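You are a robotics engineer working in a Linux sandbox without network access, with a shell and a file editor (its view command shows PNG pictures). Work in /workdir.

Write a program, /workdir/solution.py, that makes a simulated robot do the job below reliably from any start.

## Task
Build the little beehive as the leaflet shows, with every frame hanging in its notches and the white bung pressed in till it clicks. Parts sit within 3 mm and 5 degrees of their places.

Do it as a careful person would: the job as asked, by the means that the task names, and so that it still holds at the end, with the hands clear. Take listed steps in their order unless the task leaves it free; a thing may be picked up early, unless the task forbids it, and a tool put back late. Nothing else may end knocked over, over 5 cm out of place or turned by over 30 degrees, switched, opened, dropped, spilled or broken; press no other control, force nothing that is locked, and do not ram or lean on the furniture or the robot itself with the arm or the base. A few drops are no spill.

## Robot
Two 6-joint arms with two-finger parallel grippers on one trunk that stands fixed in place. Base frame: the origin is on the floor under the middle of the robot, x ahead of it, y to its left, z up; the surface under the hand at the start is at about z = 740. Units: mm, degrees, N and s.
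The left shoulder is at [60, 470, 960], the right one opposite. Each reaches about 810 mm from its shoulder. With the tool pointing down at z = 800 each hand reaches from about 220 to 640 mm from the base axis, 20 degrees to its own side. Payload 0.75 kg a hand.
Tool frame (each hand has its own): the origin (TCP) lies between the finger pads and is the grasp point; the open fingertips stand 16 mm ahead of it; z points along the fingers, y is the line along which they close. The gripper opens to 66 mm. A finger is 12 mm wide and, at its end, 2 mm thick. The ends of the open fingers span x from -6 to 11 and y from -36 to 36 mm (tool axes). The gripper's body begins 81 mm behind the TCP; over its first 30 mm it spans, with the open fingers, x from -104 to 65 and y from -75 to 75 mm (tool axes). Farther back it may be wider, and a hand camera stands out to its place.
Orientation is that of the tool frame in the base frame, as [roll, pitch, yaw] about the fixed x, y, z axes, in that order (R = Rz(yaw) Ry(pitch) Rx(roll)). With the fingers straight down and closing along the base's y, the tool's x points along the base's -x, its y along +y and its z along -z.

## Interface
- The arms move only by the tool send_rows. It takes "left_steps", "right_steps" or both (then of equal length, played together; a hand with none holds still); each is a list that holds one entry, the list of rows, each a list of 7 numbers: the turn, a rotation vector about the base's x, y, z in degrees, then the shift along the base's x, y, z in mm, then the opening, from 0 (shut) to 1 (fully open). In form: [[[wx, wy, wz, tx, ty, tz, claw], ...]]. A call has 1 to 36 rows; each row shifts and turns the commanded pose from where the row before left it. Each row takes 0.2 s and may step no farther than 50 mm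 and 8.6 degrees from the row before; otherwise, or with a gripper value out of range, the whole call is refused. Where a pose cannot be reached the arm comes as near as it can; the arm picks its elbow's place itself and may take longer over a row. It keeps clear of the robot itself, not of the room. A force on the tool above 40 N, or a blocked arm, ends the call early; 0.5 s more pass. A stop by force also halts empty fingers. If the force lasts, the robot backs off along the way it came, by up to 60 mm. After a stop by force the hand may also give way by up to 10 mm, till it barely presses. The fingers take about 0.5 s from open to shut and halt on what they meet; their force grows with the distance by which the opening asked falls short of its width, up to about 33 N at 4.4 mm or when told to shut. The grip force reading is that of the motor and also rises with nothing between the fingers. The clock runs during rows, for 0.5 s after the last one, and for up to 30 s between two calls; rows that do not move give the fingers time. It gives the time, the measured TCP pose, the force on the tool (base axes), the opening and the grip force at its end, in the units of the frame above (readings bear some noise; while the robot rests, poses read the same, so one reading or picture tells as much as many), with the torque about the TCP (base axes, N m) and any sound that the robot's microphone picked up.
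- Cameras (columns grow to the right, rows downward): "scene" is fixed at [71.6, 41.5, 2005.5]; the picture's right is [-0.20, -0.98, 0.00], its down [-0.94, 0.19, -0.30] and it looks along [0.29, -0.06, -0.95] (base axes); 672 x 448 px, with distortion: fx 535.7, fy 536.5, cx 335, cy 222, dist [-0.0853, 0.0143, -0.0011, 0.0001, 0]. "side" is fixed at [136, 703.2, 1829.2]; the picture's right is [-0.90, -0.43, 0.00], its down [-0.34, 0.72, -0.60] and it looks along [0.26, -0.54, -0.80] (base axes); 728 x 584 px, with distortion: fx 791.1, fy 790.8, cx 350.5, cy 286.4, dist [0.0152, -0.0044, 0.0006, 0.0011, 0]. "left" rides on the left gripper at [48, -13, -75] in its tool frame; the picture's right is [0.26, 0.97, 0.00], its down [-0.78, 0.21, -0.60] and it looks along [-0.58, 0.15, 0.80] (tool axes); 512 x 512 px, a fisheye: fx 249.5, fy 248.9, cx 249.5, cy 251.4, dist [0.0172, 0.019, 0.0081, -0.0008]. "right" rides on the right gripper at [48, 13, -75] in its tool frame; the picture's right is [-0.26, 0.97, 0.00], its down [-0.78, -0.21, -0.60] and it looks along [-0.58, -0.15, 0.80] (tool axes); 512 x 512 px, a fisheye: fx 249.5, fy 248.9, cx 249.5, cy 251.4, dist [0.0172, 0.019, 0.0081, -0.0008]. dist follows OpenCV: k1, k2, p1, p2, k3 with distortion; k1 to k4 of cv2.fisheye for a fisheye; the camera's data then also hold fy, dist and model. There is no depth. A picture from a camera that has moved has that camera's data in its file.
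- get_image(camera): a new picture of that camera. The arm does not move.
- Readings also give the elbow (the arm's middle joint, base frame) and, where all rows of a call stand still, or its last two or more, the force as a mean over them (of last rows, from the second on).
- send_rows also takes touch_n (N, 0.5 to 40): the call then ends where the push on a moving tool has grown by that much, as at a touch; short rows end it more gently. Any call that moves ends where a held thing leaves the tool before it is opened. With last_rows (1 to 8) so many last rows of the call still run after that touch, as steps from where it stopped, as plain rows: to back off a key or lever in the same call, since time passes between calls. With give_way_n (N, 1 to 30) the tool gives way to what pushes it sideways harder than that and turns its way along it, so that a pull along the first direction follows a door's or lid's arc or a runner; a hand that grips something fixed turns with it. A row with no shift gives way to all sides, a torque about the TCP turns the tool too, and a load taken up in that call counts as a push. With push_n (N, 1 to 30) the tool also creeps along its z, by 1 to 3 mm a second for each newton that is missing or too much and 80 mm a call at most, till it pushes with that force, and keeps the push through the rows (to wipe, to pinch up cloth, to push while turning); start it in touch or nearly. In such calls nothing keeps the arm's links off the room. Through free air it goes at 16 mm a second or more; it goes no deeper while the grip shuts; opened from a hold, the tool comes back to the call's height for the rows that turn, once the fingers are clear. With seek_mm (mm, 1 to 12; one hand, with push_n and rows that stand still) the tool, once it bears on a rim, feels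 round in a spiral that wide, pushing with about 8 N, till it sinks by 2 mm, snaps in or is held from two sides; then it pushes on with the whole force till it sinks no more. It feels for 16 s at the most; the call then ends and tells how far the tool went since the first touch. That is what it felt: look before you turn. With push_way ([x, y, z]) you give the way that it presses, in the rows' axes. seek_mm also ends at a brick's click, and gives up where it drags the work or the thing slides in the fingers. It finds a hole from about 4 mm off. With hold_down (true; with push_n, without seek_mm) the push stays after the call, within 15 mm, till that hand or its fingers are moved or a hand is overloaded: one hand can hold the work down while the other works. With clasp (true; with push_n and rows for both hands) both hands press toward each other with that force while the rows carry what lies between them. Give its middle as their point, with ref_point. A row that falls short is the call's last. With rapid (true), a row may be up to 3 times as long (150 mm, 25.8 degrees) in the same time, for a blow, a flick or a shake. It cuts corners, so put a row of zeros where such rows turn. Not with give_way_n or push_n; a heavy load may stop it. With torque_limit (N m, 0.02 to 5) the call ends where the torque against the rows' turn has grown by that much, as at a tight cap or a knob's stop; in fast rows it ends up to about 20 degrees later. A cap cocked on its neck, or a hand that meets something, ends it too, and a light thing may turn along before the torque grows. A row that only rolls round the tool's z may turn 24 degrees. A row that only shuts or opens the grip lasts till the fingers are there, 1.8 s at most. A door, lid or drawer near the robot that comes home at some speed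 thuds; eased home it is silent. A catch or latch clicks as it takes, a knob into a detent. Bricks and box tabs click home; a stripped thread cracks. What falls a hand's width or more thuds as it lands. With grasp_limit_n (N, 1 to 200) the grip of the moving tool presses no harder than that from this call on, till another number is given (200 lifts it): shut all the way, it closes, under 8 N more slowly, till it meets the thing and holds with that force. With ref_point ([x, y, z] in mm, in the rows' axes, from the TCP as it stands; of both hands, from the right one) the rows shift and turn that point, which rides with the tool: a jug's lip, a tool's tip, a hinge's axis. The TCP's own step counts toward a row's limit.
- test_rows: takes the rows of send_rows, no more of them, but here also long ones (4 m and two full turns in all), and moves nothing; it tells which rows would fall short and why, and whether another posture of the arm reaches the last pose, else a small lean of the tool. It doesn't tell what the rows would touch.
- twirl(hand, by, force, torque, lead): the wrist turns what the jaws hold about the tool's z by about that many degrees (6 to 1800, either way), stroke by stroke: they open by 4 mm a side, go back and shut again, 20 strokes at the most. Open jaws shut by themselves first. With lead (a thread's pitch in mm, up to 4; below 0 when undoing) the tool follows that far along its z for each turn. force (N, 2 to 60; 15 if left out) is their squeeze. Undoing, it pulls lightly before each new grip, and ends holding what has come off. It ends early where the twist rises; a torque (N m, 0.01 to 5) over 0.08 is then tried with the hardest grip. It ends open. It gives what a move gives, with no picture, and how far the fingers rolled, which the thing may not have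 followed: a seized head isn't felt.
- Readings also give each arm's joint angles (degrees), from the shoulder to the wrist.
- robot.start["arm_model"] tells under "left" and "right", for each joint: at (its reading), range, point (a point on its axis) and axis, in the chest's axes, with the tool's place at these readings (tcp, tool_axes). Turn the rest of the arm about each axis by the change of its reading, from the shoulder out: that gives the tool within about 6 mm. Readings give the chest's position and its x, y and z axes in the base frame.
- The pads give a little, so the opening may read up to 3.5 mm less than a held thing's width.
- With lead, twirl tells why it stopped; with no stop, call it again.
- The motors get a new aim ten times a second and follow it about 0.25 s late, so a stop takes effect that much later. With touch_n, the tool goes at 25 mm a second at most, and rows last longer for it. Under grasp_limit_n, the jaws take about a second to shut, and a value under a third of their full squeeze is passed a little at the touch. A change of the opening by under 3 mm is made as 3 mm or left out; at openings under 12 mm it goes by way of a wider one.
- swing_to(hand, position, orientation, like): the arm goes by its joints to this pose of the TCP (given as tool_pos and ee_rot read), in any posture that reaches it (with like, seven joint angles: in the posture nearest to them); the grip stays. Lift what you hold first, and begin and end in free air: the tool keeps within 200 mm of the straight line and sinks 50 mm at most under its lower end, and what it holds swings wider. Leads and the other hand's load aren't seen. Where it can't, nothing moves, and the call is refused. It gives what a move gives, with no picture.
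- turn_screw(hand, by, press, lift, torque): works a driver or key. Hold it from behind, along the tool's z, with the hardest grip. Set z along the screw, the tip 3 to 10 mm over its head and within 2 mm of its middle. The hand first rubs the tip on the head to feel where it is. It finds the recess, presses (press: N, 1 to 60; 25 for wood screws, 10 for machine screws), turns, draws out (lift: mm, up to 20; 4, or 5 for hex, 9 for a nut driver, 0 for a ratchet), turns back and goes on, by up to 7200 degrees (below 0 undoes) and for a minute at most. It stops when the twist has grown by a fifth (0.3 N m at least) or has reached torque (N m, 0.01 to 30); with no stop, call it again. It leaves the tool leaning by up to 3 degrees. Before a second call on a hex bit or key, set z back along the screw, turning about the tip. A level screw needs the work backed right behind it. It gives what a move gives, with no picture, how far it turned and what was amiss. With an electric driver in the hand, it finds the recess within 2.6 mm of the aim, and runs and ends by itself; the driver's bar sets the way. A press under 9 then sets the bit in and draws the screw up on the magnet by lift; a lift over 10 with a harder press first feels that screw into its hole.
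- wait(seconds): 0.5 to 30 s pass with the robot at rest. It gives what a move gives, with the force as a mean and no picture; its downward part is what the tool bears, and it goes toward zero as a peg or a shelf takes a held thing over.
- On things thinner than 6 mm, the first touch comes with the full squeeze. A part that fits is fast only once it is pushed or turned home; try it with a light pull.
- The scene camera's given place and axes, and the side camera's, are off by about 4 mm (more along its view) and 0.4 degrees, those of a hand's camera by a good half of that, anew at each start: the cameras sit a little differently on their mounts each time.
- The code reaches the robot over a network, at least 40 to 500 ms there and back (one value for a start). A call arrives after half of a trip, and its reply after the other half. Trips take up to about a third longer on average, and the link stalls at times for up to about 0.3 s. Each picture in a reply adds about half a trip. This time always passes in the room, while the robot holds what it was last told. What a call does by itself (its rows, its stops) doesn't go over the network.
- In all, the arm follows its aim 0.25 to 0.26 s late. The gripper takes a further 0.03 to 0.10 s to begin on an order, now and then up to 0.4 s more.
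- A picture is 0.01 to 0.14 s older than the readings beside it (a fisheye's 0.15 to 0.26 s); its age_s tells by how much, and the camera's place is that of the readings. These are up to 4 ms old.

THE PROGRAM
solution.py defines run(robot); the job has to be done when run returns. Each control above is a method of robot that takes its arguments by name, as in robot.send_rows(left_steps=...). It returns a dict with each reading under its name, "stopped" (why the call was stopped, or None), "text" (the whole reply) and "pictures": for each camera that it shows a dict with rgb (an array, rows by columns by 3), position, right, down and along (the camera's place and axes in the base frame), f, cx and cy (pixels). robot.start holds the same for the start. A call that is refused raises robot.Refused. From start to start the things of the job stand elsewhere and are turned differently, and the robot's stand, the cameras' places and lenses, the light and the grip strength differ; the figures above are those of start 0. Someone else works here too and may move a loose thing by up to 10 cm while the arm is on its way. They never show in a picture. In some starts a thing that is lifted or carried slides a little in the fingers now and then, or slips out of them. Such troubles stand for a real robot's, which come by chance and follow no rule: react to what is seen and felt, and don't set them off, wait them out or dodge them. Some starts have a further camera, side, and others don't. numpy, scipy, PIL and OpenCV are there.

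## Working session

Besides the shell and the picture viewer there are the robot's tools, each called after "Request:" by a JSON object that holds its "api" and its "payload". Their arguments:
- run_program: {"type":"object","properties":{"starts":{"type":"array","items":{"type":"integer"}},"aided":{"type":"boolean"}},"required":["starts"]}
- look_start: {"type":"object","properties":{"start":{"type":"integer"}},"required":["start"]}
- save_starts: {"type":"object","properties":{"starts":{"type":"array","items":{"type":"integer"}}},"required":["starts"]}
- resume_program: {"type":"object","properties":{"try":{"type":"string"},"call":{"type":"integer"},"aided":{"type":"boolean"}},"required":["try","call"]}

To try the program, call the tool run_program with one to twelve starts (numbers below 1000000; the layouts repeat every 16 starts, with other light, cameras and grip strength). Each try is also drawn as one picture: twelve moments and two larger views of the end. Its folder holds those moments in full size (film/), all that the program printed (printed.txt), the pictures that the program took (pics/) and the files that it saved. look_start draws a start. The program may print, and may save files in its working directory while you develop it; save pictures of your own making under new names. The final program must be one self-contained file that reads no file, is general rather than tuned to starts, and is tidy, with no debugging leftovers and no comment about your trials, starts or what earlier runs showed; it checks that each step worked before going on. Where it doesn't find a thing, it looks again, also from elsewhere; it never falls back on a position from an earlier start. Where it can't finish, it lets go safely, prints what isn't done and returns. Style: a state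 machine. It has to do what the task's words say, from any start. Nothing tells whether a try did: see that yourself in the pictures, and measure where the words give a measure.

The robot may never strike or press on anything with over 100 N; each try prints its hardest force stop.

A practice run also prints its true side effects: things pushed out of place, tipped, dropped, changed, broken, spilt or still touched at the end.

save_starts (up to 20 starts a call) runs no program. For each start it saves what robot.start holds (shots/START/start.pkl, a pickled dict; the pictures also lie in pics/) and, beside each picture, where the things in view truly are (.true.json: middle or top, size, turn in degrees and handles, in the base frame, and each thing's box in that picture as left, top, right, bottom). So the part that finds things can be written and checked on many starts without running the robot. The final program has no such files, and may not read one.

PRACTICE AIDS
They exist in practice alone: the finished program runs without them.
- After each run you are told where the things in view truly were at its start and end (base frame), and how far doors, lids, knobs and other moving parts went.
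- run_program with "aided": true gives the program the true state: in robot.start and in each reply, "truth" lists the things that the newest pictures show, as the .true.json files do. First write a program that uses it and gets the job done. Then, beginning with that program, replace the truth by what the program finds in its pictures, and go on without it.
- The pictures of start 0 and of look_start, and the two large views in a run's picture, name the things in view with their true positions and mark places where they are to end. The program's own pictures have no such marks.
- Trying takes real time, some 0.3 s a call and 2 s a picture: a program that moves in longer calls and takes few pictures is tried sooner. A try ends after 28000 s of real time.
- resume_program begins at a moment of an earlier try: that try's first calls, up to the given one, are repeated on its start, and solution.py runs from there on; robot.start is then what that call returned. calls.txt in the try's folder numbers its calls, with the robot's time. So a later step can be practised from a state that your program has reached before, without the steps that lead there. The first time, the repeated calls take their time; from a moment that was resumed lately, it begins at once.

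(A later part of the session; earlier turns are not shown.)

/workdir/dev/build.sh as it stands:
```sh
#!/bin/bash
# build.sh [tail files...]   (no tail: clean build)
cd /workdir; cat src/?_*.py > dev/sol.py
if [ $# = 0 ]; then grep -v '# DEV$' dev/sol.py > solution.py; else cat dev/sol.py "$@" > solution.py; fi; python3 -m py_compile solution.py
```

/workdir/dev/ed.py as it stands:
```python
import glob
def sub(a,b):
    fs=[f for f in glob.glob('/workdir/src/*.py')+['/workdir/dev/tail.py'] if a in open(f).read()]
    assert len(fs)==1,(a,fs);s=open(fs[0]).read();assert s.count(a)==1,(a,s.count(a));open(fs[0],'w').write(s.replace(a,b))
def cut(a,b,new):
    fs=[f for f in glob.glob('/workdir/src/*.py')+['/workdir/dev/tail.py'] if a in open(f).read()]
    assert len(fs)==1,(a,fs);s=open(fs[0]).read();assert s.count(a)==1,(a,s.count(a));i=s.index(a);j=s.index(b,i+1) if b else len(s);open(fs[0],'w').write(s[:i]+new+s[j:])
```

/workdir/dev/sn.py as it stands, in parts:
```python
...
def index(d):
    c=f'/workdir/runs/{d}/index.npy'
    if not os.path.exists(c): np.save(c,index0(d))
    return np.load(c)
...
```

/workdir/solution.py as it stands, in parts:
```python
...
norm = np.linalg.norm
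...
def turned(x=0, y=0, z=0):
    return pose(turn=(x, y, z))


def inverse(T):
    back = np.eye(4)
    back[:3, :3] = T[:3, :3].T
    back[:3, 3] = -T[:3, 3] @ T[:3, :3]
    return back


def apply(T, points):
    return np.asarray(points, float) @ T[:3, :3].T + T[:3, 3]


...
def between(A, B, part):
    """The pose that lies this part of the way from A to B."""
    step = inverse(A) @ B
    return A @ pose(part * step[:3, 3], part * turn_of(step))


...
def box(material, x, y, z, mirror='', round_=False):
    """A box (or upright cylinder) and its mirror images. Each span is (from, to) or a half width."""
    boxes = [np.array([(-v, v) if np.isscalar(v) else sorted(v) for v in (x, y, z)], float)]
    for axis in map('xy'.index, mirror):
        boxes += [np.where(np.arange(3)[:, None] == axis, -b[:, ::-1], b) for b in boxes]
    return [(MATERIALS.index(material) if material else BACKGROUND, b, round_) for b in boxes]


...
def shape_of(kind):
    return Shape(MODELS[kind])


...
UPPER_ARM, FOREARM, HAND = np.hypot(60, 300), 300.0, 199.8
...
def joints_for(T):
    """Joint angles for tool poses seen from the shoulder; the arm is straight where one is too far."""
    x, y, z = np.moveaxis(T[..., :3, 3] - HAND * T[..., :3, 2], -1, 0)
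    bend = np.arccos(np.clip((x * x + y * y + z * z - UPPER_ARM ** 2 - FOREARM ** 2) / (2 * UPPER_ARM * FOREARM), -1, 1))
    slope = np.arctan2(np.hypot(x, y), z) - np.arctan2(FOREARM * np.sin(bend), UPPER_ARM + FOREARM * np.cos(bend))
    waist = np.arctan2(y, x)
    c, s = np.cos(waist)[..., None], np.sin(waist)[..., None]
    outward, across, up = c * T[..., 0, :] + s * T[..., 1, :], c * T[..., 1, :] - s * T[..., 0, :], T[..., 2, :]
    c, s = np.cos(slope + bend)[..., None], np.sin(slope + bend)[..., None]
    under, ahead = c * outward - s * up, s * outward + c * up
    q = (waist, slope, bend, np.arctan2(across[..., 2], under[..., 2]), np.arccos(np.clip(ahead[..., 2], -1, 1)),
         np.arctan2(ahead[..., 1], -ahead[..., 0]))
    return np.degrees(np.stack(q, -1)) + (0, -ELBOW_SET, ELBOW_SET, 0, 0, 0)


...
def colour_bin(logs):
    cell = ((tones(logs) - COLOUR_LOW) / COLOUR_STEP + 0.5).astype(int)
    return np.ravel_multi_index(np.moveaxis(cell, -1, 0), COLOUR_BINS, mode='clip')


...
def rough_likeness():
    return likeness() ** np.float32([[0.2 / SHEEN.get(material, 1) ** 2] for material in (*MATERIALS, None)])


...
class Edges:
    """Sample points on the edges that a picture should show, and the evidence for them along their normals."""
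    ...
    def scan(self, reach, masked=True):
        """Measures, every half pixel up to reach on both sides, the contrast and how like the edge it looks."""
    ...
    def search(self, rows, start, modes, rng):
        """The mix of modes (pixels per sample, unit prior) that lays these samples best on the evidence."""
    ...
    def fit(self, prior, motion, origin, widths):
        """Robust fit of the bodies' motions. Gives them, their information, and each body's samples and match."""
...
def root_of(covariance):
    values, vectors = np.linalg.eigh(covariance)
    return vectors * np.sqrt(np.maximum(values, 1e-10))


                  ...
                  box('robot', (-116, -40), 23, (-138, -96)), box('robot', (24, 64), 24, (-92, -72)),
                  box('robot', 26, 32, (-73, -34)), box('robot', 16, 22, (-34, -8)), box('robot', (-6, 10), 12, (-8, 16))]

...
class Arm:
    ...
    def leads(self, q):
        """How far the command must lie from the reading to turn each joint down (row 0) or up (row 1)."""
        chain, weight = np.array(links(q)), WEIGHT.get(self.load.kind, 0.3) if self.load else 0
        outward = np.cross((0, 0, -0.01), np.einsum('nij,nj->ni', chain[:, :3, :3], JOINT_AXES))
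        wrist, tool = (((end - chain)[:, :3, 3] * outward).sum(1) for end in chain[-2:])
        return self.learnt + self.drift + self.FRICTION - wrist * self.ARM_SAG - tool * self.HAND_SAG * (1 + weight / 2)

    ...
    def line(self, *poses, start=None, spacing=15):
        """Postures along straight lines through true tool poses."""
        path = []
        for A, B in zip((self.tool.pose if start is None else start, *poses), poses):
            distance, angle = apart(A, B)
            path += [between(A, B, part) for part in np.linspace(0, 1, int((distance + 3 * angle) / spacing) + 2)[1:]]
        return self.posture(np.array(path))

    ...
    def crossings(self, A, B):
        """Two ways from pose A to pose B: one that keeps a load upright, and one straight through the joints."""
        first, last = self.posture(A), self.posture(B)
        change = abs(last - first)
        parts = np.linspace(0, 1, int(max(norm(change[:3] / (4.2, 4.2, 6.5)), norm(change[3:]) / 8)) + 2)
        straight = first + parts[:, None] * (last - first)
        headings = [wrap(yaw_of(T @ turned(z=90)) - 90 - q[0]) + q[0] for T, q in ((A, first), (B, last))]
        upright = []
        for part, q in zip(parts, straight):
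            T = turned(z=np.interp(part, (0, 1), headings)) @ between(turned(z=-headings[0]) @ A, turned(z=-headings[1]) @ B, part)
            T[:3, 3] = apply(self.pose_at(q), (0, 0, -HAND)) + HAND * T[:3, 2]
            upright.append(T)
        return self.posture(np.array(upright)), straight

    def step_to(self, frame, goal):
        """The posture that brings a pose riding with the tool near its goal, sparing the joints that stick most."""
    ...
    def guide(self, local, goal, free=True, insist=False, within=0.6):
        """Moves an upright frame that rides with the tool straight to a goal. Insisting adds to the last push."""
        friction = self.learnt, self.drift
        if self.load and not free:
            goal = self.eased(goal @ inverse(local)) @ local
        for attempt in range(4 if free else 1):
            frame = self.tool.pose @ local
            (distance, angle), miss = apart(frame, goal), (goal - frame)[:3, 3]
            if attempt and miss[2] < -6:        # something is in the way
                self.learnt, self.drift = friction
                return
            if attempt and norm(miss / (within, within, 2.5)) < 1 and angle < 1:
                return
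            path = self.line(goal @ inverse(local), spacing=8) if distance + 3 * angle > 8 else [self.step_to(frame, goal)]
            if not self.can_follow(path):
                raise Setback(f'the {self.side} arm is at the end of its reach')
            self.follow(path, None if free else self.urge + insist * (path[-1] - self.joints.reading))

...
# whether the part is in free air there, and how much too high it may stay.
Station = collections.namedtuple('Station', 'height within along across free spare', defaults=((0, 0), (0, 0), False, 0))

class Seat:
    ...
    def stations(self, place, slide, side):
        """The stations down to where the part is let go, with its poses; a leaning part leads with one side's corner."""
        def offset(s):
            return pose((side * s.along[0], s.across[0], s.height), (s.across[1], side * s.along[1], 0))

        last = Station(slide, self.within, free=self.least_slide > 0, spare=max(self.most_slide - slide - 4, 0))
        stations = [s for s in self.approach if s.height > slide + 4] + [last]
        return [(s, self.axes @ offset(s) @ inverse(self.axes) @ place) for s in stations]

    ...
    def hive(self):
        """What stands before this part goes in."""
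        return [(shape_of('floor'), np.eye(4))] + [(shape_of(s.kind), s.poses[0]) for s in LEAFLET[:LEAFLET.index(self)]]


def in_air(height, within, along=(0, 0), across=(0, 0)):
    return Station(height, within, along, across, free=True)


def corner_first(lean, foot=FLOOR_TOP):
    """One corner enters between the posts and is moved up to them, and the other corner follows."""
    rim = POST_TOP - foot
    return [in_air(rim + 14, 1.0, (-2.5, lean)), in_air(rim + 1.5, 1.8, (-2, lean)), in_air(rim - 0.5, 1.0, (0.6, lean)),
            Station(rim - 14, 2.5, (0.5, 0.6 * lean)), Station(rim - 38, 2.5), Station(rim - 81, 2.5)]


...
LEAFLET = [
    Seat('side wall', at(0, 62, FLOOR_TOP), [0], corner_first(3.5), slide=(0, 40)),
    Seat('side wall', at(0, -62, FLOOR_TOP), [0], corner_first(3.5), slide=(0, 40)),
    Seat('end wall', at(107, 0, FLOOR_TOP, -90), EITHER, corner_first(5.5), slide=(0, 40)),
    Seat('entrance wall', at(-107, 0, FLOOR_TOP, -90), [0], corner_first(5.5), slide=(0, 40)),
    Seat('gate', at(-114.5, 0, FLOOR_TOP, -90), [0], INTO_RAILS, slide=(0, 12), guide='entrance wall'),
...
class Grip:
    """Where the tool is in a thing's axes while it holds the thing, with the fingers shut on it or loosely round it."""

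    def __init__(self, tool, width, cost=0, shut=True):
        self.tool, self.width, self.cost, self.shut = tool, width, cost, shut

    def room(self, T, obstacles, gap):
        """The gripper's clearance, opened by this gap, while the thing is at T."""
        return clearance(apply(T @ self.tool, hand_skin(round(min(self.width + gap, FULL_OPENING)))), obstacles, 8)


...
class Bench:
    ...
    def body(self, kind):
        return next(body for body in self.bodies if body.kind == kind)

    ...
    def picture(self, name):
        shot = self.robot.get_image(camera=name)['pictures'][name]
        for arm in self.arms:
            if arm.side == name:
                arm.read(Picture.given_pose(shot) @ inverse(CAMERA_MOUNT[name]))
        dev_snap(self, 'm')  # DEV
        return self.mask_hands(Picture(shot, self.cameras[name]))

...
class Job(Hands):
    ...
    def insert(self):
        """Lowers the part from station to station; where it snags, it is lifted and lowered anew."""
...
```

```bash
cd /workdir/src; cat d_sight.py e_find.py
```

```text
# ---------------------------------------------------------------------------------------------------- pictures

COLOUR_LOW, COLOUR_STEP, COLOUR_BINS = np.array([3.1, -0.8, -1.2]), np.array([0.15, 0.03, 0.03]), (20, 70, 64)


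def tones(logs):
    """Brightness, redness and blueness of logarithmic colours."""
    return logs @ np.array([[0, 1, 0], [1, -1, -1], [0, 0, 1]], np.float32)


def colour_bin(logs):
    cell = ((tones(logs) - COLOUR_LOW) / COLOUR_STEP + 0.5).astype(int)
    return np.ravel_multi_index(np.moveaxis(cell, -1, 0), COLOUR_BINS, mode='clip')


@functools.lru_cache(None)
def likeness():
    """How well each colour bin suits each material, from 0 to 1. Anything suits the background."""
    bins = np.indices(COLOUR_BINS).reshape(3, -1).T * COLOUR_STEP + COLOUR_LOW
    table = np.ones((BACKGROUND + 1, len(bins)), np.float32)
    for row, colours in zip(table, PALETTE.values()):
        shade, middle, lit = np.array(colours)
        ramp = np.vstack([np.linspace(*ends, 7) for ends in ((0.4 * shade, shade), (shade, middle), (middle, lit), (lit, 1.3 * lit))])
        usual = np.r_[np.geomspace(0.02, 0.3, 7), np.ones(14), np.geomspace(0.3, 0.02, 7)]
        row[:] = np.max([weight * np.exp(-0.5 * (((bins - tone) / (0.16, 0.055, 0.055)) ** 2).sum(1))
                         for weight, tone in zip(usual, tones(np.log(ramp + 25)))], 0)
    return table


@functools.lru_cache(None)
def rough_likeness():
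    return likeness() ** np.float32([[0.2 / SHEEN.get(material, 1) ** 2] for material in (*MATERIALS, None)])


class Camera(Frame):
    """A camera's true place, the tint in which it shows the table, and its last tally of standing things."""
    tint, checked, shown, match = None, False, 0, 0


class Picture:
    """One picture with its lens, balanced on the table's colour, and with the robot's own dark shape masked."""

    def __init__(self, shot, camera):
        self.camera = camera
        self.focal = np.array([shot['f'], shot.get('fy', shot['f'])], float)
        self.centre = np.array([shot['cx'], shot['cy']], float)
        self.fisheye = shot.get('model') == 'fisheye'
        self.distortion = np.array(shot.get('dist', (0,) * 5), float)
        rgb = cv2.GaussianBlur(np.float32(shot['rgb']), (0, 0), 0.6)
        self.size = np.array(rgb.shape[1::-1])
        rgb *= self.balance(rgb)
        self.logs = np.log(rgb + 25)
        soft = cv2.GaussianBlur(rgb, (0, 0), 1.0)
        dark = np.uint8((soft.max(2) < 85) & (np.ptp(soft, axis=2) < 16))
        _, label, stats, _ = cv2.connectedComponentsWithStats(cv2.morphologyEx(dark, cv2.MORPH_OPEN, np.ones((3, 3))))
        self.hidden = cv2.dilate(np.uint8((stats[:, cv2.CC_STAT_AREA] > 2000)[label] & (label > 0)), np.ones((9, 9)))

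    @staticmethod
    def given_pose(shot):
        axes = np.c_[shot['right'], shot['down'], shot['along']]
        return pose(shot['position'], turn_of(axes))

    def balance(self, rgb):
        """Gains that give the commonest wood colour the table's value."""
        table = np.array(PALETTE['table'][1], np.float32)
        sample = tones(np.log(rgb[::4, ::4].reshape(-1, 3) + 1))
        sample = sample[sample[:, 0] > np.log(70)]
        if self.camera.tint is None:
            count, red, blue = np.histogram2d(*sample[:, 1:].T, bins=50, range=((0, 0.5), (-0.65, -0.15)))
            i, j = np.unravel_index(ndimage.gaussian_filter(count, 2, mode='constant').argmax(), count.shape)
            self.camera.tint = np.array([red[i], blue[j]]) + 0.005
        wood = sample[norm(sample[:, 1:] - self.camera.tint, axis=1) < 0.04, 0]
        level = np.median(wood) if len(wood) > 100 else np.log(table[1])
        return np.float32(table / np.exp(level + np.insert(self.camera.tint, 1, 0)))

    def project(self, points):
        """Pixels of points that are given in the camera's axes."""
        k = self.distortion
        if self.fisheye:
            off = np.hypot(points[..., 0], points[..., 1]) + 1e-9
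            angle = np.arctan2(off, points[..., 2])
            flat = points[..., :2] * (angle * np.polyval([*k[3::-1], 1], angle ** 2) / off)[..., None]
        else:
            x, y = np.moveaxis(np.clip(points[..., :2] / np.maximum(points[..., 2:], 1), -1.3, 1.3), -1, 0)
            r2 = x * x + y * y
            gain = 1 + r2 * (k[0] + r2 * (k[1] + r2 * k[4])) + 2 * (k[2] * y + k[3] * x)
            flat = np.stack([x * gain + k[3] * r2, y * gain + k[2] * r2], -1)
        return flat * self.focal + self.centre

    def hide(self, corners):
        hull = cv2.convexHull(np.int32(np.rint(self.project(corners))))
        cv2.fillConvexPoly(self.hidden, hull, 1)
        cv2.polylines(self.hidden, [hull], True, 1, 4)

    def reveal_beside(self, centres, radius):
        """Ahead of a hand's own fingertips, what is dark can be the robot only toward these balls."""
        beside = np.zeros_like(self.hidden)
        cv2.circle(beside[:int(self.centre[1] - 0.3 * self.focal[1])], np.int32(self.centre), int(1.1 * self.focal[0]), 1, -1)
        for pixel, distance in zip(self.project(centres), norm(centres, axis=1)):
            cv2.circle(beside, np.int32(pixel), int(1.3 * self.focal[0] * radius / distance), 0, -1)
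        self.hidden &= 1 - beside

    def rays(self, pixels):
        flat = ((np.asarray(pixels, float) - self.centre) / self.focal).reshape(-1, 1, 2)
        flat = (cv2.fisheye if self.fisheye else cv2).undistortPoints(flat, np.eye(3), self.distortion)[:, 0]
        return unit(np.c_[flat, np.ones(len(flat))])

    def shows(self, points):
        """Which of these points (camera axes) fall in the picture and beside the robot."""
        pixels = self.project(points)
        column, row = np.clip(pixels, 0, self.size - 1).astype(int).T
        inside = ((pixels > 4) & (pixels < self.size - 5)).all(1) & (unit(points)[:, 2] > 0.35)
        return inside & (self.hidden[row, column] == 0)


# ---------------------------------------------------------------------------------------------------- edge matching

class Edges:
    """Sample points on the edges that a picture should show, and the evidence for them along their normals."""

    def __init__(self, picture, poses, body, line, points, tangents, sides):
        self.picture, self.body, self.sides = picture, body, sides
        self.pixel = picture.project(points)
        self.along = unit(picture.project(points + 0.1 * tangents) - self.pixel)
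        self.normal = self.along[:, ::-1] * (-1, 1)
        slope = np.stack([((picture.project(points + 0.01 * e) - self.pixel) * self.normal).sum(1) * 100
                          for e in np.eye(3)], 1)
        self.share = np.where(sides[0] != sides[1], 1.0, 0.35)
        self.blur = np.hypot(1, 0.3 * norm(slope, axis=1))
        line = line * len(poses) + body
        crowd = np.bincount(line, self.share)[line]     # samples on one edge have that edge's fault in common
        self.weight = self.share / (self.blur ** 2 + crowd * (1 + (slope ** 2).sum(1)) / 16)
        self.shift = np.zeros((len(body), 6 * len(poses)))      # pixels per small motion of each body
        motion = np.c_[slope, np.radians(np.cross(points, slope))]
        for i, T in enumerate(poses):
            self.shift[body == i, 6 * i:6 * i + 6] = motion[body == i] @ adjoint(T)

    @classmethod
    def of(cls, picture, bodies):
        view = placed(bodies, inverse(picture.camera.pose))
        samples = []
        for i, (shape, T) in enumerate(view):
            points, tangents = apply(T, shape.edge), shape.tangent @ T[:3, :3].T
            spacing = shape.EDGE_STEP * picture.focal[0] * norm(np.cross(points, tangents), axis=1) / (points ** 2).sum(1)
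            keep = np.flatnonzero(shape.rank < spacing / (4 if picture.fisheye else 2.5))
            keep = keep[picture.shows(points[keep])]
            samples.append((np.full(len(keep), i), shape.line[keep], points[keep], tangents[keep]))
        body, line, points, tangents = map(np.concatenate, zip(*samples))
        rays = unit(points)
        aside = np.cross(rays, tangents)
        seen = (cast(rays, view)[0] > norm(points, axis=1) - 0.8) & (norm(aside, axis=1) > 0.15)
        body, line, points, tangents, rays, aside = (v[seen] for v in (body, line, points, tangents, rays, unit(aside)))
        hits = [cast(unit(rays + side / picture.focal[0] * aside), view)[1:] for side in (-1.2, 1.2)]
        owner, material, face = np.array(hits).transpose(1, 0, 2)
        keep = ((material[0] != material[1]) | (face[0] != face[1])) & (owner == body).any(0)
        return cls(picture, [T for _, T in view], body[keep], line[keep], points[keep], tangents[keep], material[:, keep])

    def scan(self, reach, masked=True):
        """Measures, every half pixel up to reach on both sides, the contrast and how like the edge it looks."""
        steps = np.arange(-reach - 2, reach + 2.01, 0.5)
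        line = self.pixel[:, None] + steps[:, None] * self.normal[:, None]
        logs = sum(cv2.remap(self.picture.logs, np.float32(line + off * self.along[:, None]), None, cv2.INTER_CUBIC,
                             borderMode=cv2.BORDER_REPLICATE) for off in (-1.3, 0, 1.3)) / 3
        change = (logs[:, 6:-2] - logs[:, 2:-6]) / 2
        self.steps = steps[4:-4]
        self.contrast = np.sqrt(change.mean(2) ** 2 + 6 * change.var(2))
        bins = colour_bin(logs)
        suits = rough_likeness()[self.sides[0][:, None], bins[:, :-8]] * rough_likeness()[self.sides[1][:, None], bins[:, 8:]]
        self.evidence = self.contrast ** 2 / (self.contrast ** 2 + 0.045 ** 2) * (0.15 + 0.85 * suits)
        if masked:
            self.evidence *= cv2.remap(self.picture.hidden, np.float32(line[:, 4:-4]), None, cv2.INTER_NEAREST) == 0

    def search(self, rows, start, modes, rng):
        """The mix of modes (pixels per sample, unit prior) that lays these samples best on the evidence."""
        spread = np.sqrt((modes ** 2).sum(1).mean())
        if spread < 1.2:
            return np.zeros(modes.shape[1])
        every = slice(None, None, len(rows) // 500 + 1)
        rows, start, modes = rows[every], start[every], modes[every]
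        evidence = self.evidence[rows] - ndimage.uniform_filter1d(self.evidence[rows], 41, 1)
        mean, scatter = np.zeros(modes.shape[1]), 1.5 * np.eye(modes.shape[1])
        for blur in np.geomspace(np.clip(spread, 2, 6), 1.5, 6):
            mixes = rng.multivariate_normal(mean, scatter, 600, check_valid='ignore')
            index = np.clip((mixes @ modes.T + start - self.steps[0]) * 2 + 0.5, 0, len(self.steps) - 1).astype(int)
            score = ndimage.gaussian_filter1d(evidence, blur, 1)[np.arange(len(rows)), index] @ self.share[rows]
            best = mixes[np.argsort(0.003 * (mixes ** 2).sum(1) - score / (self.share[rows].sum() + 10))[:25]]
            mean, scatter = best.mean(0), 1.2 * np.cov(best.T)
        return best[0]

    def nearest(self, expected, width):
        """For each sample the offset of the likeliest contrast peak near the expected one, and its evidence."""
        c = self.contrast
        peak = (c[:, 1:-1] > c[:, :-2]) & (c[:, 1:-1] >= c[:, 2:])
        worth = peak * self.evidence[:, 1:-1]
        pull = np.exp(-0.5 * ((self.steps[1:-1] - expected[:, None]) / width[:, None]) ** 2)
        i, j = np.arange(len(c)), (worth * c[:, 1:-1] ** 0.3 * pull).argmax(1)
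        before, top, after = c[i, j], c[i, j + 1], c[i, j + 2]
        return self.steps[j + 1] + 0.25 * np.clip((after - before) / (2 * top - before - after + 1e-9), -1, 1), worth[i, j]

    def fit(self, prior, motion, origin, widths):
        """Robust fit of the bodies' motions. Gives them, their information, and each body's samples and match."""
        count = len(prior) // 6
        expected = np.bincount(self.body, self.share, count)
        trusted = np.ones(count)
        unsure = np.zeros(len(self.body))
        for width in widths:
            width = np.hypot(width, 3 * unsure)
            offset, worth = self.nearest(self.shift @ (motion - origin), width)
            offset += self.shift @ origin
            for _ in range(3):
                weight = trusted[self.body] * self.weight * worth / (1 + (2 * (offset - self.shift @ motion) / width) ** 2) ** 2
                information = self.shift.T @ (self.shift * weight[:, None])
                motion = np.linalg.solve(np.eye(len(prior)) + prior @ information, prior @ self.shift.T @ (weight * offset))
            unsure = np.sqrt((self.shift @ np.linalg.solve(np.eye(len(prior)) + prior @ information, prior) * self.shift).sum(1))
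            agrees = np.minimum(2 * worth, 1) * self.share * (abs(offset - self.shift @ motion) < self.blur)
            match = np.bincount(self.body, agrees, count) / np.maximum(expected, 1)
            trusted = np.interp(match, (POOR_MATCH + 0.08, GOOD_MATCH), (0, 1)) * (expected >= 8)
        return motion, information, expected * (expected >= 8), match * (expected >= 8)


POOR_MATCH, GOOD_MATCH = 0.24, 0.45
FINGER_OUTLINE = (((-13.7, 36.6, -15), (-1.5, 32.9, 15.8)), ((-1.5, 32.9, 15.8), (8.4, 33.1, 15.7)),
                  ((7.9, 37.1, 15), (12.5, 46.8, -8)))


def root_of(covariance):
    values, vectors = np.linalg.eigh(covariance)
    return vectors * np.sqrt(np.maximum(values, 1e-10))


def model_error(frame, camera):
    """The covariance of what small faults of a model do to its pose in a picture."""
    size = norm(np.ptp(frame.shape.bounds, axis=0)) if isinstance(frame, Body) else 340
    distance = np.r_[1.3 / size * (inverse(frame.pose) @ camera.pose)[:3, 3], 0, 0, 0]
    return np.diag(np.repeat((0.14, 27 / size), 3) ** 2) + np.outer(distance, distance)


class Sighting:
    """Brings the belief in line with one picture of some frames."""

    def __init__(self, picture, frames):
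        self.picture, self.frames, self.belief = picture, frames, picture.camera.belief
        self.eye = picture.camera.motion()
        self.rows = np.vstack([adjoint(inverse(f.pose)) @ (f.motion() - self.eye) for f in frames])
        self.gain = self.belief.covariance @ self.rows.T
        self.prior = self.rows @ self.gain + linalg.block_diag(*(model_error(f, picture.camera) for f in frames))
        self.applied = np.zeros(len(self.gain))

    def adopt(self, motion, information=None):
        change = self.gain @ np.linalg.solve(self.prior, motion)
        self.belief.correct(change - self.applied)
        self.applied = change
        if information is not None:
            learnt = np.linalg.solve(np.eye(len(motion)) + information @ self.prior, information)
            P = self.belief.covariance - self.gain @ learnt @ self.gain.T
            self.belief.covariance = (P + P.T) / 2

    def rough_motion(self, edges, rng):
        """Searches first for the camera's error, which all bodies share, then for each body's own."""
        P = self.belief.covariance
        eye = adjoint(inverse(self.picture.camera.pose)) @ self.eye
        shared = np.linalg.solve(root_of(eye @ P @ eye.T), eye @ self.gain).T
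        own = self.prior - shared @ shared.T
        motion = shared @ edges.search(np.arange(len(edges.body)), np.zeros(len(edges.body)), edges.shift @ shared, rng)
        for i in np.flatnonzero(np.bincount(edges.body) > 12):
            rows, part = np.flatnonzero(edges.body == i), slice(6 * i, 6 * i + 6)
            modes = root_of(own[part, part])
            motion[part] += modes @ edges.search(rows, edges.shift[rows] @ motion, edges.shift[rows, part] @ modes, rng)
        return motion

    def match_bodies(self, rng):
        for body in self.frames:
            body.shown = body.match = 0
        edges = Edges.of(self.picture, self.frames)
        if len(edges.body) < 12:
            return
        spread = np.sqrt(np.percentile((edges.shift @ self.prior * edges.shift).sum(1), 98))
        edges.scan(int(np.clip(3 * spread + 4, 8, 45)))
        motion = self.rough_motion(edges, rng)
        motion = edges.fit(self.prior, motion, 0 * motion, (3, 2))[0]
        self.adopt(motion)
        edges = Edges.of(self.picture, self.frames)
        if len(edges.body) < 12:
            return self.adopt(0 * motion)
        edges.scan(5)
        motion, information, *counts = edges.fit(self.prior, motion, self.rows @ self.applied, (2, 1.5, 1.5))
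        self.adopt(motion, information)
        for body, shown, match in zip(self.frames, *counts):
            body.shown, body.match = shown, match

    def match_fingers(self, rng):
        """Finds how a hand's camera sits, from the outline of the fully open fingers."""
        T = inverse(self.picture.camera.local)
        lines = np.array([np.array(line)[::side] * (1, side, 1) for side in (1, -1) for line in FINGER_OUTLINE])
        points = np.linspace(lines[:, 0], lines[:, 1], 12)[2:-2].reshape(-1, 3)
        tangents = np.tile(unit(lines[:, 1] - lines[:, 0]), (8, 1))
        sides = np.repeat([[BACKGROUND], [MATERIALS.index('robot')]], len(points), 1)
        edges = Edges(self.picture, [T], np.zeros(len(points), int), np.arange(len(points)), apply(T, points), tangents @ T[:3, :3].T, sides)
        edges.scan(25, masked=False)
        modes = root_of(self.prior)
        motion = modes @ edges.search(np.arange(len(points)), np.zeros(len(points)), edges.shift @ modes, rng)
        motion, information, _, (match,) = edges.fit(self.prior, motion, 0 * motion, (3, 2))
        if match > 0.7:
            self.adopt(motion, information / 4)
        return match > 0.7


# ---------------------------------------------------------------------------------------------------- finding things

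WORK_AREA = np.array([(120, -700), (1000, 600)])
WHOLE_AREA = np.c_[WORK_AREA[[0, 1, 1, 0], 0], WORK_AREA[[0, 0, 1, 1], 1]]


class Template:
    """Points with their materials on a thing, and just outside its outline, as seen from each of many sides."""
    INSIDE, OUTSIDE, GRID = 140, 90, 80

    def __init__(self, parts, rng):
        corners = np.vstack([apply(T, shape.corners) for shape, T in parts])
        self.middle, self.radius = (corners.min(0) + corners.max(0)) / 2, norm(np.ptp(corners, axis=0)) / 2
        up, around = np.linspace(0.995, 0.35, 36), np.arange(36) * 2.4
        self.sides = np.c_[np.sqrt(1 - up * up) * np.cos(around), np.sqrt(1 - up * up) * np.sin(around), up]
        self.points, self.material = map(np.array, zip(*(self.view(parts, side, rng) for side in self.sides)))

    def view(self, parts, side, rng):
        eye, right = self.middle + 1000 * side, unit(np.cross(side, (0, 0, 1)))
        ticks, cell = np.linspace(-self.radius - 12, self.radius + 12, self.GRID, retstep=True)
        rays = unit(ticks[:, None, None] * right + ticks[:, None] * np.cross(side, right) - 1000 * side).reshape(-1, 3)
        depth, body, material, _ = cast(rays, [(shape, pose(-eye) @ T) for shape, T in parts])
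        gap, (row, column) = ndimage.distance_transform_edt(body.reshape(self.GRID, -1) < 0, cell, return_indices=True)
        chance = (body >= 0) * (np.bincount(material, body >= 0)[material] + 10) ** -0.85     # rare colours tell most
        chance[np.isin(material, [MATERIALS.index('lime'), MATERIALS.index('pine'), BACKGROUND])] /= 3.5
        chosen = np.r_[rng.choice(len(rays), self.INSIDE, p=chance / chance.sum()),
                       np.resize(rng.permutation(np.flatnonzero((gap > 4) & (gap < 13))), self.OUTSIDE)]
        source = (row * self.GRID + column).ravel()[chosen]
        return np.float32(eye + rays[chosen] * depth[source, None]), material[source]


def table_spots(picture, rays, height=TABLE_Z):
    eye = picture.camera.pose
    rays = rays @ eye[:3, :3].T
    return eye[:2, 3] + rays[:, :2] * (height - eye[2, 3]) / np.minimum(rays[:, 2:], -0.05)


def table_outline(picture):
    """The convex outline of the wood that a picture shows in front of the robot."""
    wood = np.uint8(likeness()[MATERIALS.index('table'), colour_bin(picture.logs)] > 0.3)
    label = cv2.connectedComponents(cv2.morphologyEx(wood, cv2.MORPH_OPEN, np.ones((9, 9))))[1]
    row, column = np.nonzero(label)
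    spots, label = table_spots(picture, picture.rays(np.c_[column, row])), label[row, column]
    near = np.isin(label, label[norm(spots - WORK_AREA.mean(0), axis=1) < 400])
    return cv2.convexHull(np.float32(spots[near & margin_in(WHOLE_AREA, spots, 0)]))[:, 0]


def margin_in(hull, spots, margin):
    """Which spots lie so far inside a convex outline."""
    inward = unit(np.roll(hull, -1, 0) - hull)[:, ::-1] * (-1, 1)
    return (spots @ inward.T - (hull * inward).sum(1)).min(1) > margin


class Finder:
    """Searches a whole picture for a thing that rests on the table, by its colours and outline."""

    def __init__(self, picture, table, rng):
        self.picture, self.table, self.rng = picture, table, rng
        self.bins = colour_bin(picture.logs)
        self.pixels = np.indices(self.bins.shape)[::-1, ::2, ::2].reshape(2, -1).T
        self.rays = picture.rays(self.pixels)
        self.open = picture.hidden == 0
        over_table = margin_in(table, table_spots(picture, self.rays), 0)
        count = np.bincount(self.bins[::2, ::2].ravel(), over_table + 0.01, np.prod(COLOUR_BINS)).reshape(COLOUR_BINS)
        common = ndimage.gaussian_filter(count / count.sum(), (1, 1.8, 1.8)).ravel()
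        telling = likeness() / likeness().sum(1, keepdims=True) / (common + 2e-5)
        bare = likeness()[MATERIALS.index('table')] ** 0.3
        self.odds = np.minimum(np.log(telling + 0.25 + (1 - bare) * likeness() ** 0.15), 2)
        self.odds[BACKGROUND] = 2 * bare - 1

    def leave_out(self, bodies):
        """Pixels that these bodies account for count neither for nor against another."""
        covered = np.zeros(self.bins.shape, np.uint8)
        column, row = self.pixels[cast(self.rays, placed(bodies, inverse(self.picture.camera.pose)))[1] >= 0].T
        covered[row, column] = 1
        self.open &= cv2.dilate(covered, np.ones((4, 4))) == 0

    def score(self, template, guesses):
        """How well the picture bears out guesses (x, y, yaw) of the template's middle."""
        eye = self.picture.camera.pose
        turns = Rotation.from_euler('z', guesses[:, 2:], degrees=True).as_matrix()
        offset = np.c_[guesses[:, :2], np.full(len(guesses), template.middle[2])] - eye[:3, 3]
        side = (np.einsum('nij,ni->nj', turns, offset) @ template.sides.T).argmin(1)
        points = (template.points[side] - template.middle) @ (eye[:3, :3].T @ turns).transpose(0, 2, 1)
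        pixels = np.rint(self.picture.project(points + (offset @ eye[:3, :3])[:, None])).astype(int)
        inside = np.clip(pixels, 0, self.picture.size - 1)
        row, column = inside[..., 1], inside[..., 0]
        bins, counts = self.bins[row, column], self.open[row, column] & (inside == pixels).all(2)
        own, table = self.odds[template.material[side], bins] * counts, self.odds[BACKGROUND, bins] * counts
        score = own[:, :template.INSIDE].mean(1) + (0.7 * table - 0.5 * np.maximum(own, 0))[:, template.INSIDE:].mean(1)
        return np.where(margin_in(self.table, guesses[:, :2], 14), score, -1)

    def guesses(self, template, count, spot, within, turn):
        """Places that put some point of the thing on a pixel of that point's colour."""
        spots = table_spots(self.picture, self.rays, template.middle[2])
        column, row = self.pixels.T
        usable = self.open[row, column] & margin_in(self.table, spots, -20)
        usable &= norm(spots - spot, axis=1) < within + template.radius
        points, materials = template.points[:, :template.INSIDE], template.material[:, :template.INSIDE]
        kinds = np.setdiff1d(materials, BACKGROUND)
        found = [np.zeros((0, 3))]
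        for material in kinds:
            chance = usable * np.maximum(self.odds[material, self.bins[row, column]], 0) ** 4
            if chance.any():
                rays = self.rng.choice(self.rays, count // len(kinds), p=chance / chance.sum())
                point = self.rng.choice(points[materials == material], len(rays))
                yaw = self.rng.uniform(-turn, turn, (len(rays), 1))
                lever = Rotation.from_euler('z', yaw, degrees=True).apply(template.middle - point)
                found.append(np.c_[table_spots(self.picture, rays, point[:, 2:]) + lever[:, :2], yaw])
        found = np.vstack(found)
        return found[margin_in(self.table, found[:, :2], 5) & (norm(found[:, :2] - spot, axis=1) < within)]

    def climb(self, template, guesses, count, steps):
        """Improves the best few of some guesses that differ from each other."""
        guesses = guesses[np.argsort(-self.score(template, guesses))]
        scale, peaks = np.array([1, 1, np.degrees(1 / template.radius)]), []
        while len(guesses) and len(peaks) < count:
            best, off = guesses[:1], guesses - guesses[0]
            guesses = guesses[(norm(off[:, :2], axis=1) > 20) | (abs(wrap(off[:, 2])) > 40 * scale[2])]
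            for step in steps:
                near = np.vstack([best, self.rng.choice(best, 60) + self.rng.normal(0, step, (60, 3)) * scale])
                best = near[np.argsort(-self.score(template, near))[:5]]
            peaks.append(best[0])
        return np.array(peaks)

    def find(self, parts, spot, within, turn):
        """Scores and shifts over the table that fit these (shape, pose) pairs to the picture."""
        template = Template(parts, self.rng)
        guesses = self.guesses(template, 5000, spot, within, turn)
        if not len(guesses):
            return []
        guesses = self.climb(template, self.climb(template, guesses, 25, (20, 12, 7)), 5, (10, 6, 4, 2.5, 1.5))
        scores = self.score(template, guesses)
        return [(score, at(x, y, 0, yaw) @ at(*-template.middle[:2]))
                for score, (x, y, yaw) in zip(scores, guesses) if score > max(0.3, scores.max() - 0.6)]
```

```bash
cd /workdir/src; awk 'length>120 && !/# DEV$/ {print FILENAME":"FNR": "length}' *.py | tr '\n' ' '; python3 - <<'EOF'
import ast,glob,re,collections
src=''.join(l for f in sorted(glob.glob('?_*.py')) for l in open(f) if not l.rstrip().endswith('# DEV'))
t=ast.parse(src)
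names=collections.Counter(re.findall(r'[A-Za-z_][A-Za-z_0-9]*',src))
defs=[n.name for n in ast.walk(t) if isinstance(n,(ast.FunctionDef,ast.ClassDef))]+[x.id for n in ast.walk(t) if isinstance(n,ast.Assign) for g in n.targets for x in ast.walk(g) if isinstance(x,ast.Name)]+[x.attr for n in ast.walk(t) if isinstance(n,ast.Assign) for g in n.targets for x in ast.walk(g) if isinstance(x,ast.Attribute)]
print('\nunused',[d for d in set(defs) if names[d]<2])
for f in ast.walk(t):
    if isinstance(f,ast.FunctionDef):
        st={x.id for x in ast.walk(f) if isinstance(x,ast.Name) and isinstance(x.ctx,ast.Store)}|{a.arg for a in f.args.args}
        ld={x.id for x in ast.walk(f) if isinstance(x,ast.Name) and isinstance(x.ctx,ast.Load)}
        u=st-ld-{'_','self'}
        if u: print(f.name,u)
EOF
```

```text
c_belief.py:22: 121 d_sight.py:25: 134 d_sight.py:100: 126 d_sight.py:146: 122 d_sight.py:158: 122 d_sight.py:170: 126 d_sight.py:200: 123 d_sight.py:213: 128 d_sight.py:215: 124 d_sight.py:216: 129 d_sight.py:300: 141 f_arm.py:21: 122 f_arm.py:223: 131 f_arm.py:252: 123 g_grips.py:7: 121 g_grips.py:20: 121 g_grips.py:31: 121 g_grips.py:41: 121 g_grips.py:84: 123 h_plan.py:135: 123 h_plan.py:158: 121 i_bench.py:86: 126 i_bench.py:109: 130 i_bench.py:110: 121 i_bench.py:126: 129 i_bench.py:147: 123 i_bench.py:255: 122 i_bench.py:259: 127 j_hands.py:40: 125 k_job.py:50: 121 k_job.py:84: 124 k_job.py:110: 131 k_job.py:115: 125 k_job.py:137: 128 k_job.py:189: 132 k_job.py:202: 128 k_job.py:239: 123 k_job.py:291: 128 k_job.py:339: 126 k_job.py:354: 130 k_job.py:355: 128 
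unused ['__dict__']
```

```bash
cd /workdir/dev; ./build.sh; cp ../solution.py /tmp/before_reflow.py; cat > /tmp/e2.py <<'EOF'
import sys; sys.path.insert(0,'/workdir/dev')
from ed import *
def br(a,b,indent):
    "break the line between a and b"
    sub(a+' '+b if a[-1] not in '([' else a+b, a+'\n'+' '*indent+b)
sub('''    bend = np.arccos(np.clip((x * x + y * y + z * z - UPPER_ARM ** 2 - FOREARM ** 2) / (2 * UPPER_ARM * FOREARM), -1, 1))
''','''    cosine = (x * x + y * y + z * z - UPPER_ARM ** 2 - FOREARM ** 2) / (2 * UPPER_ARM * FOREARM)
    bend = np.arccos(np.clip(cosine, -1, 1))
''')
sub('''        ramp = np.vstack([np.linspace(*ends, 7) for ends in ((0.4 * shade, shade), (shade, middle), (middle, lit), (lit, 1.3 * lit))])
''','''        stops = 0.4 * shade, shade, middle, lit, 1.3 * lit
        ramp = np.vstack([np.linspace(*ends, 7) for ends in zip(stops, stops[1:])])
''')
sub('''        cv2.circle(beside[:int(self.centre[1] - 0.3 * self.focal[1])], np.int32(self.centre), int(1.1 * self.focal[0]), 1, -1)
''','''        ahead = beside[:int(self.centre[1] - 0.3 * self.focal[1])]
        cv2.circle(ahead, np.int32(self.centre), int(1.1 * self.focal[0]), 1, -1)
''')
sub('''            spacing = shape.EDGE_STEP * picture.focal[0] * norm(np.cross(points, tangents), axis=1) / (points ** 2).sum(1)
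            keep = np.flatnonzero(shape.rank < spacing / (4 if picture.fisheye else 2.5))
''','''            pixels_per_mm = picture.focal[0] * norm(np.cross(points, tangents), axis=1) / (points ** 2).sum(1)
            keep = np.flatnonzero(shape.rank < shape.EDGE_STEP * pixels_per_mm / (4 if picture.fisheye else 2.5))
''')
sub('''        return cls(picture, [T for _, T in view], body[keep], line[keep], points[keep], tangents[keep], material[:, keep])
''','''        poses = [T for _, T in view]
        return cls(picture, poses, body[keep], line[keep], points[keep], tangents[keep], material[:, keep])
''')
sub('''        bins = colour_bin(logs)
        suits = rough_likeness()[self.sides[0][:, None], bins[:, :-8]] * rough_likeness()[self.sides[1][:, None], bins[:, 8:]]
''','''        bins, table = colour_bin(logs), rough_likeness()
        suits = table[self.sides[0][:, None], bins[:, :-8]] * table[self.sides[1][:, None], bins[:, 8:]]
''')
cut('''        before, top, after = c[i, j], c[i, j + 1], c[i, j + 2]''','''    def fit(self''','''        before, top, after = c[i, j], c[i, j + 1], c[i, j + 2]
        fraction = np.clip((after - before) / (2 * top - before - after + 1e-9), -1, 1)
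        return self.steps[j + 1] + 0.25 * fraction, worth[i, j]

''')
cut('''                weight = trusted[self.body] * self.weight''','''            agrees = np.minimum''','''                miss = 2 * (offset - self.shift @ motion) / width
                weight = trusted[self.body] * self.weight * worth / (1 + miss ** 2) ** 2
                information = self.shift.T @ (self.shift * weight[:, None])
                shrink = np.eye(len(prior)) + prior @ information
                motion = np.linalg.solve(shrink, prior @ self.shift.T @ (weight * offset))
            unsure = np.sqrt((self.shift @ np.linalg.solve(shrink, prior) * self.shift).sum(1))
''')
cut('''        edges = Edges(self.picture, [T], np.zeros''','''        motion, information, _, (match,)''','''        rows, zeros = np.arange(len(points)), np.zeros(len(points), int)
        edges = Edges(self.picture, [T], zeros, rows, apply(T, points), tangents @ T[:3, :3].T, sides)
        edges.scan(25, masked=False)
        modes = root_of(self.prior)
        motion = modes @ edges.search(rows, zeros, edges.shift @ modes, rng)
''')
br("box('robot', 16, 22, (-34, -8)),","box('robot', (-6, 10), 12, (-8, 16))]",18)
sub('''        upright = []
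        for part, q in zip(parts, straight):
            T = turned(z=np.interp(part, (0, 1), headings)) @ between(turned(z=-headings[0]) @ A, turned(z=-headings[1]) @ B, part)
''','''        upright, ends = [], [turned(z=-heading) @ T for heading, T in zip(headings, (A, B))]
        for part, q in zip(parts, straight):
            T = turned(z=np.interp(part, (0, 1), headings)) @ between(*ends, part)
''')
sub('''            path = self.line(goal @ inverse(local), spacing=8) if distance + 3 * angle > 8 else [self.step_to(frame, goal)]
''','''            far = distance + 3 * angle > 8
            path = self.line(goal @ inverse(local), spacing=8) if far else [self.step_to(frame, goal)]
''')
br("'height within along across free spare',","defaults=",33)
sub("The stations down to where the part is let go, with its poses; a leaning part leads with one side's corner.","The stations down to where the part is let go, with its poses; if it leans, one side's corner leads.")
sub('''        return [(shape_of('floor'), np.eye(4))] + [(shape_of(s.kind), s.poses[0]) for s in LEAFLET[:LEAFLET.index(self)]]
''','''        earlier = LEAFLET[:LEAFLET.index(self)]
        return [(shape_of('floor'), np.eye(4))] + [(shape_of(seat.kind), seat.poses[0]) for seat in earlier]
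''')
sub('''in_air(rim + 1.5, 1.8, (-2, lean)), in_air(rim - 0.5, 1.0, (0.6, lean)),
            Station(rim - 14, 2.5, (0.5, 0.6 * lean)), Station(rim - 38''','''in_air(rim + 1.5, 1.8, (-2, lean)),
            in_air(rim - 0.5, 1.0, (0.6, lean)), Station(rim - 14, 2.5, (0.5, 0.6 * lean)),
            Station(rim - 38''')
sub('''    """Where the tool is in a thing's axes while it holds the thing, with the fingers shut on it or loosely round it."""''','''    """Where the tool is in a thing's axes while the fingers are shut on the thing, or loosely round it."""''') if 0 else None
EOF
python3 /tmp/e2.py; cd ../src; awk 'length>120 && !/# DEV$/ {print FILENAME":"FNR": "$0}' *.py
```

```text
g_grips.py:87:     'floor': [((x, y, POST_TOP), yaw, 23.4, (0, 6, 12), 20, 3) for x in (-107, 107) for y in (-62, 62) for yaw in (0, 90)],
h_plan.py:135:         return [(way.cost + cost, way) for way, cost in zip(self.ways, effort(self.arm.posture(hive @ self.tools)).max(1))]
h_plan.py:158:         for cost, way in sorted((priced for reach in self.reaches for priced in reach.priced(hive)), key=lambda p: p[0]):
i_bench.py:86:                     corners = [(x, side * (arm.width / 2 + y), z) for z, *spans in cuts for x in spans[:2] for y in spans[2:]]
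i_bench.py:109:         if picture.shows(points).all() and (cast(unit(points), placed(self.besides(crown), eye))[0] > norm(points, axis=1)).all():
i_bench.py:110:             logs = cv2.remap(picture.logs, np.float32(picture.project(points).reshape(2, -1, 2)), None, cv2.INTER_LINEAR)
i_bench.py:126:         drifts = [(Doubt(arm.joints, ARM_DRIFT, [np.eye(4)] * 3), [arm.camera]) for arm in eyes if arm.camera.match < GOOD_MATCH]
i_bench.py:147:             if agreement(judged) - (1 + 2 * bool(number)) / max(shown(judged), 1) > max(best[0] + 0.06, GOOD_MATCH - 0.05):
i_bench.py:255:         things, hand = placed(self.besides(arm.tool, other)), [(shape_of('hand'), other.pose)] + placed(self.group(other))
i_bench.py:259:             A, B = (arm.within_reach(at(z=max(0, TABLE_Z + height - apply(T, points)[:, 2].min())) @ T) for T in (start, goal))
j_hands.py:40:             arm.opening = min(grip.width + self.widest_gap(grip, body.pose, (8, 12, 18, 24), self.obstacles()), FULL_OPENING)
k_job.py:50:             for mark in sorted(marks, key=lambda root: (root is not self.hive) * apart(root.pose, arm.shoulder.pose)[0]):
k_job.py:84:             parts = [body for body in self.bodies if body.kind == seat.kind and body not in (*self.fitted.values(), *taken)]
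k_job.py:110:                     if len(routes[0]) > 1 and TableMap(placed([self.part]), WHOLE_AREA).room(routes[0], HiveRoutes.HALF).min() < 6:
k_job.py:115:         self.part, self.seat, self.base, self.way = steps[0].part, steps[0].seat, self.hive, steps[0].best(self.hive.pose)[1]
k_job.py:137:         room = self.table_map(part).room(np.c_[path[:, :2, 3], np.full(len(path), yaw_of(part.pose))], part.shape.bounds[1, :2])
k_job.py:189:         guides = [(part.local @ inverse(seat.poses[0]), seat) for seat, part in self.fitted.items() if seat.kind == self.seat.guide]
k_job.py:202:         slide = next((z for z in slides if grip.room(base @ at(z=z) @ self.way.place, self.obstacles(part), 4) > 0), slides[-1])
k_job.py:239:             if all(self.steer(self.eyes, lambda: self.base_pose() @ nudge @ T, station) for station, T in self.stations()):
k_job.py:291:         stuck = Doubt(part, 2.5 * play_of(part), [at(z=z) for z in (8, 18, 28, 38)]) if self.base else Doubt(part, 6 * ON_TABLE)
k_job.py:339:                 self.base, self.way, self.eyes, self.resume = base, self.way._replace(place=place), [self.way.arm], self.check
k_job.py:354:                 points = np.vstack([apply(arm.load.pose, skin(arm.load.kind)), apply(arm.tool.pose, hand_skin(round(arm.width)))])
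k_job.py:355:                 arm.rise(next(z for z in itertools.count(0, -2) if clearance(points + (0, 0, z), self.obstacles(arm.tool)) < 2))
```

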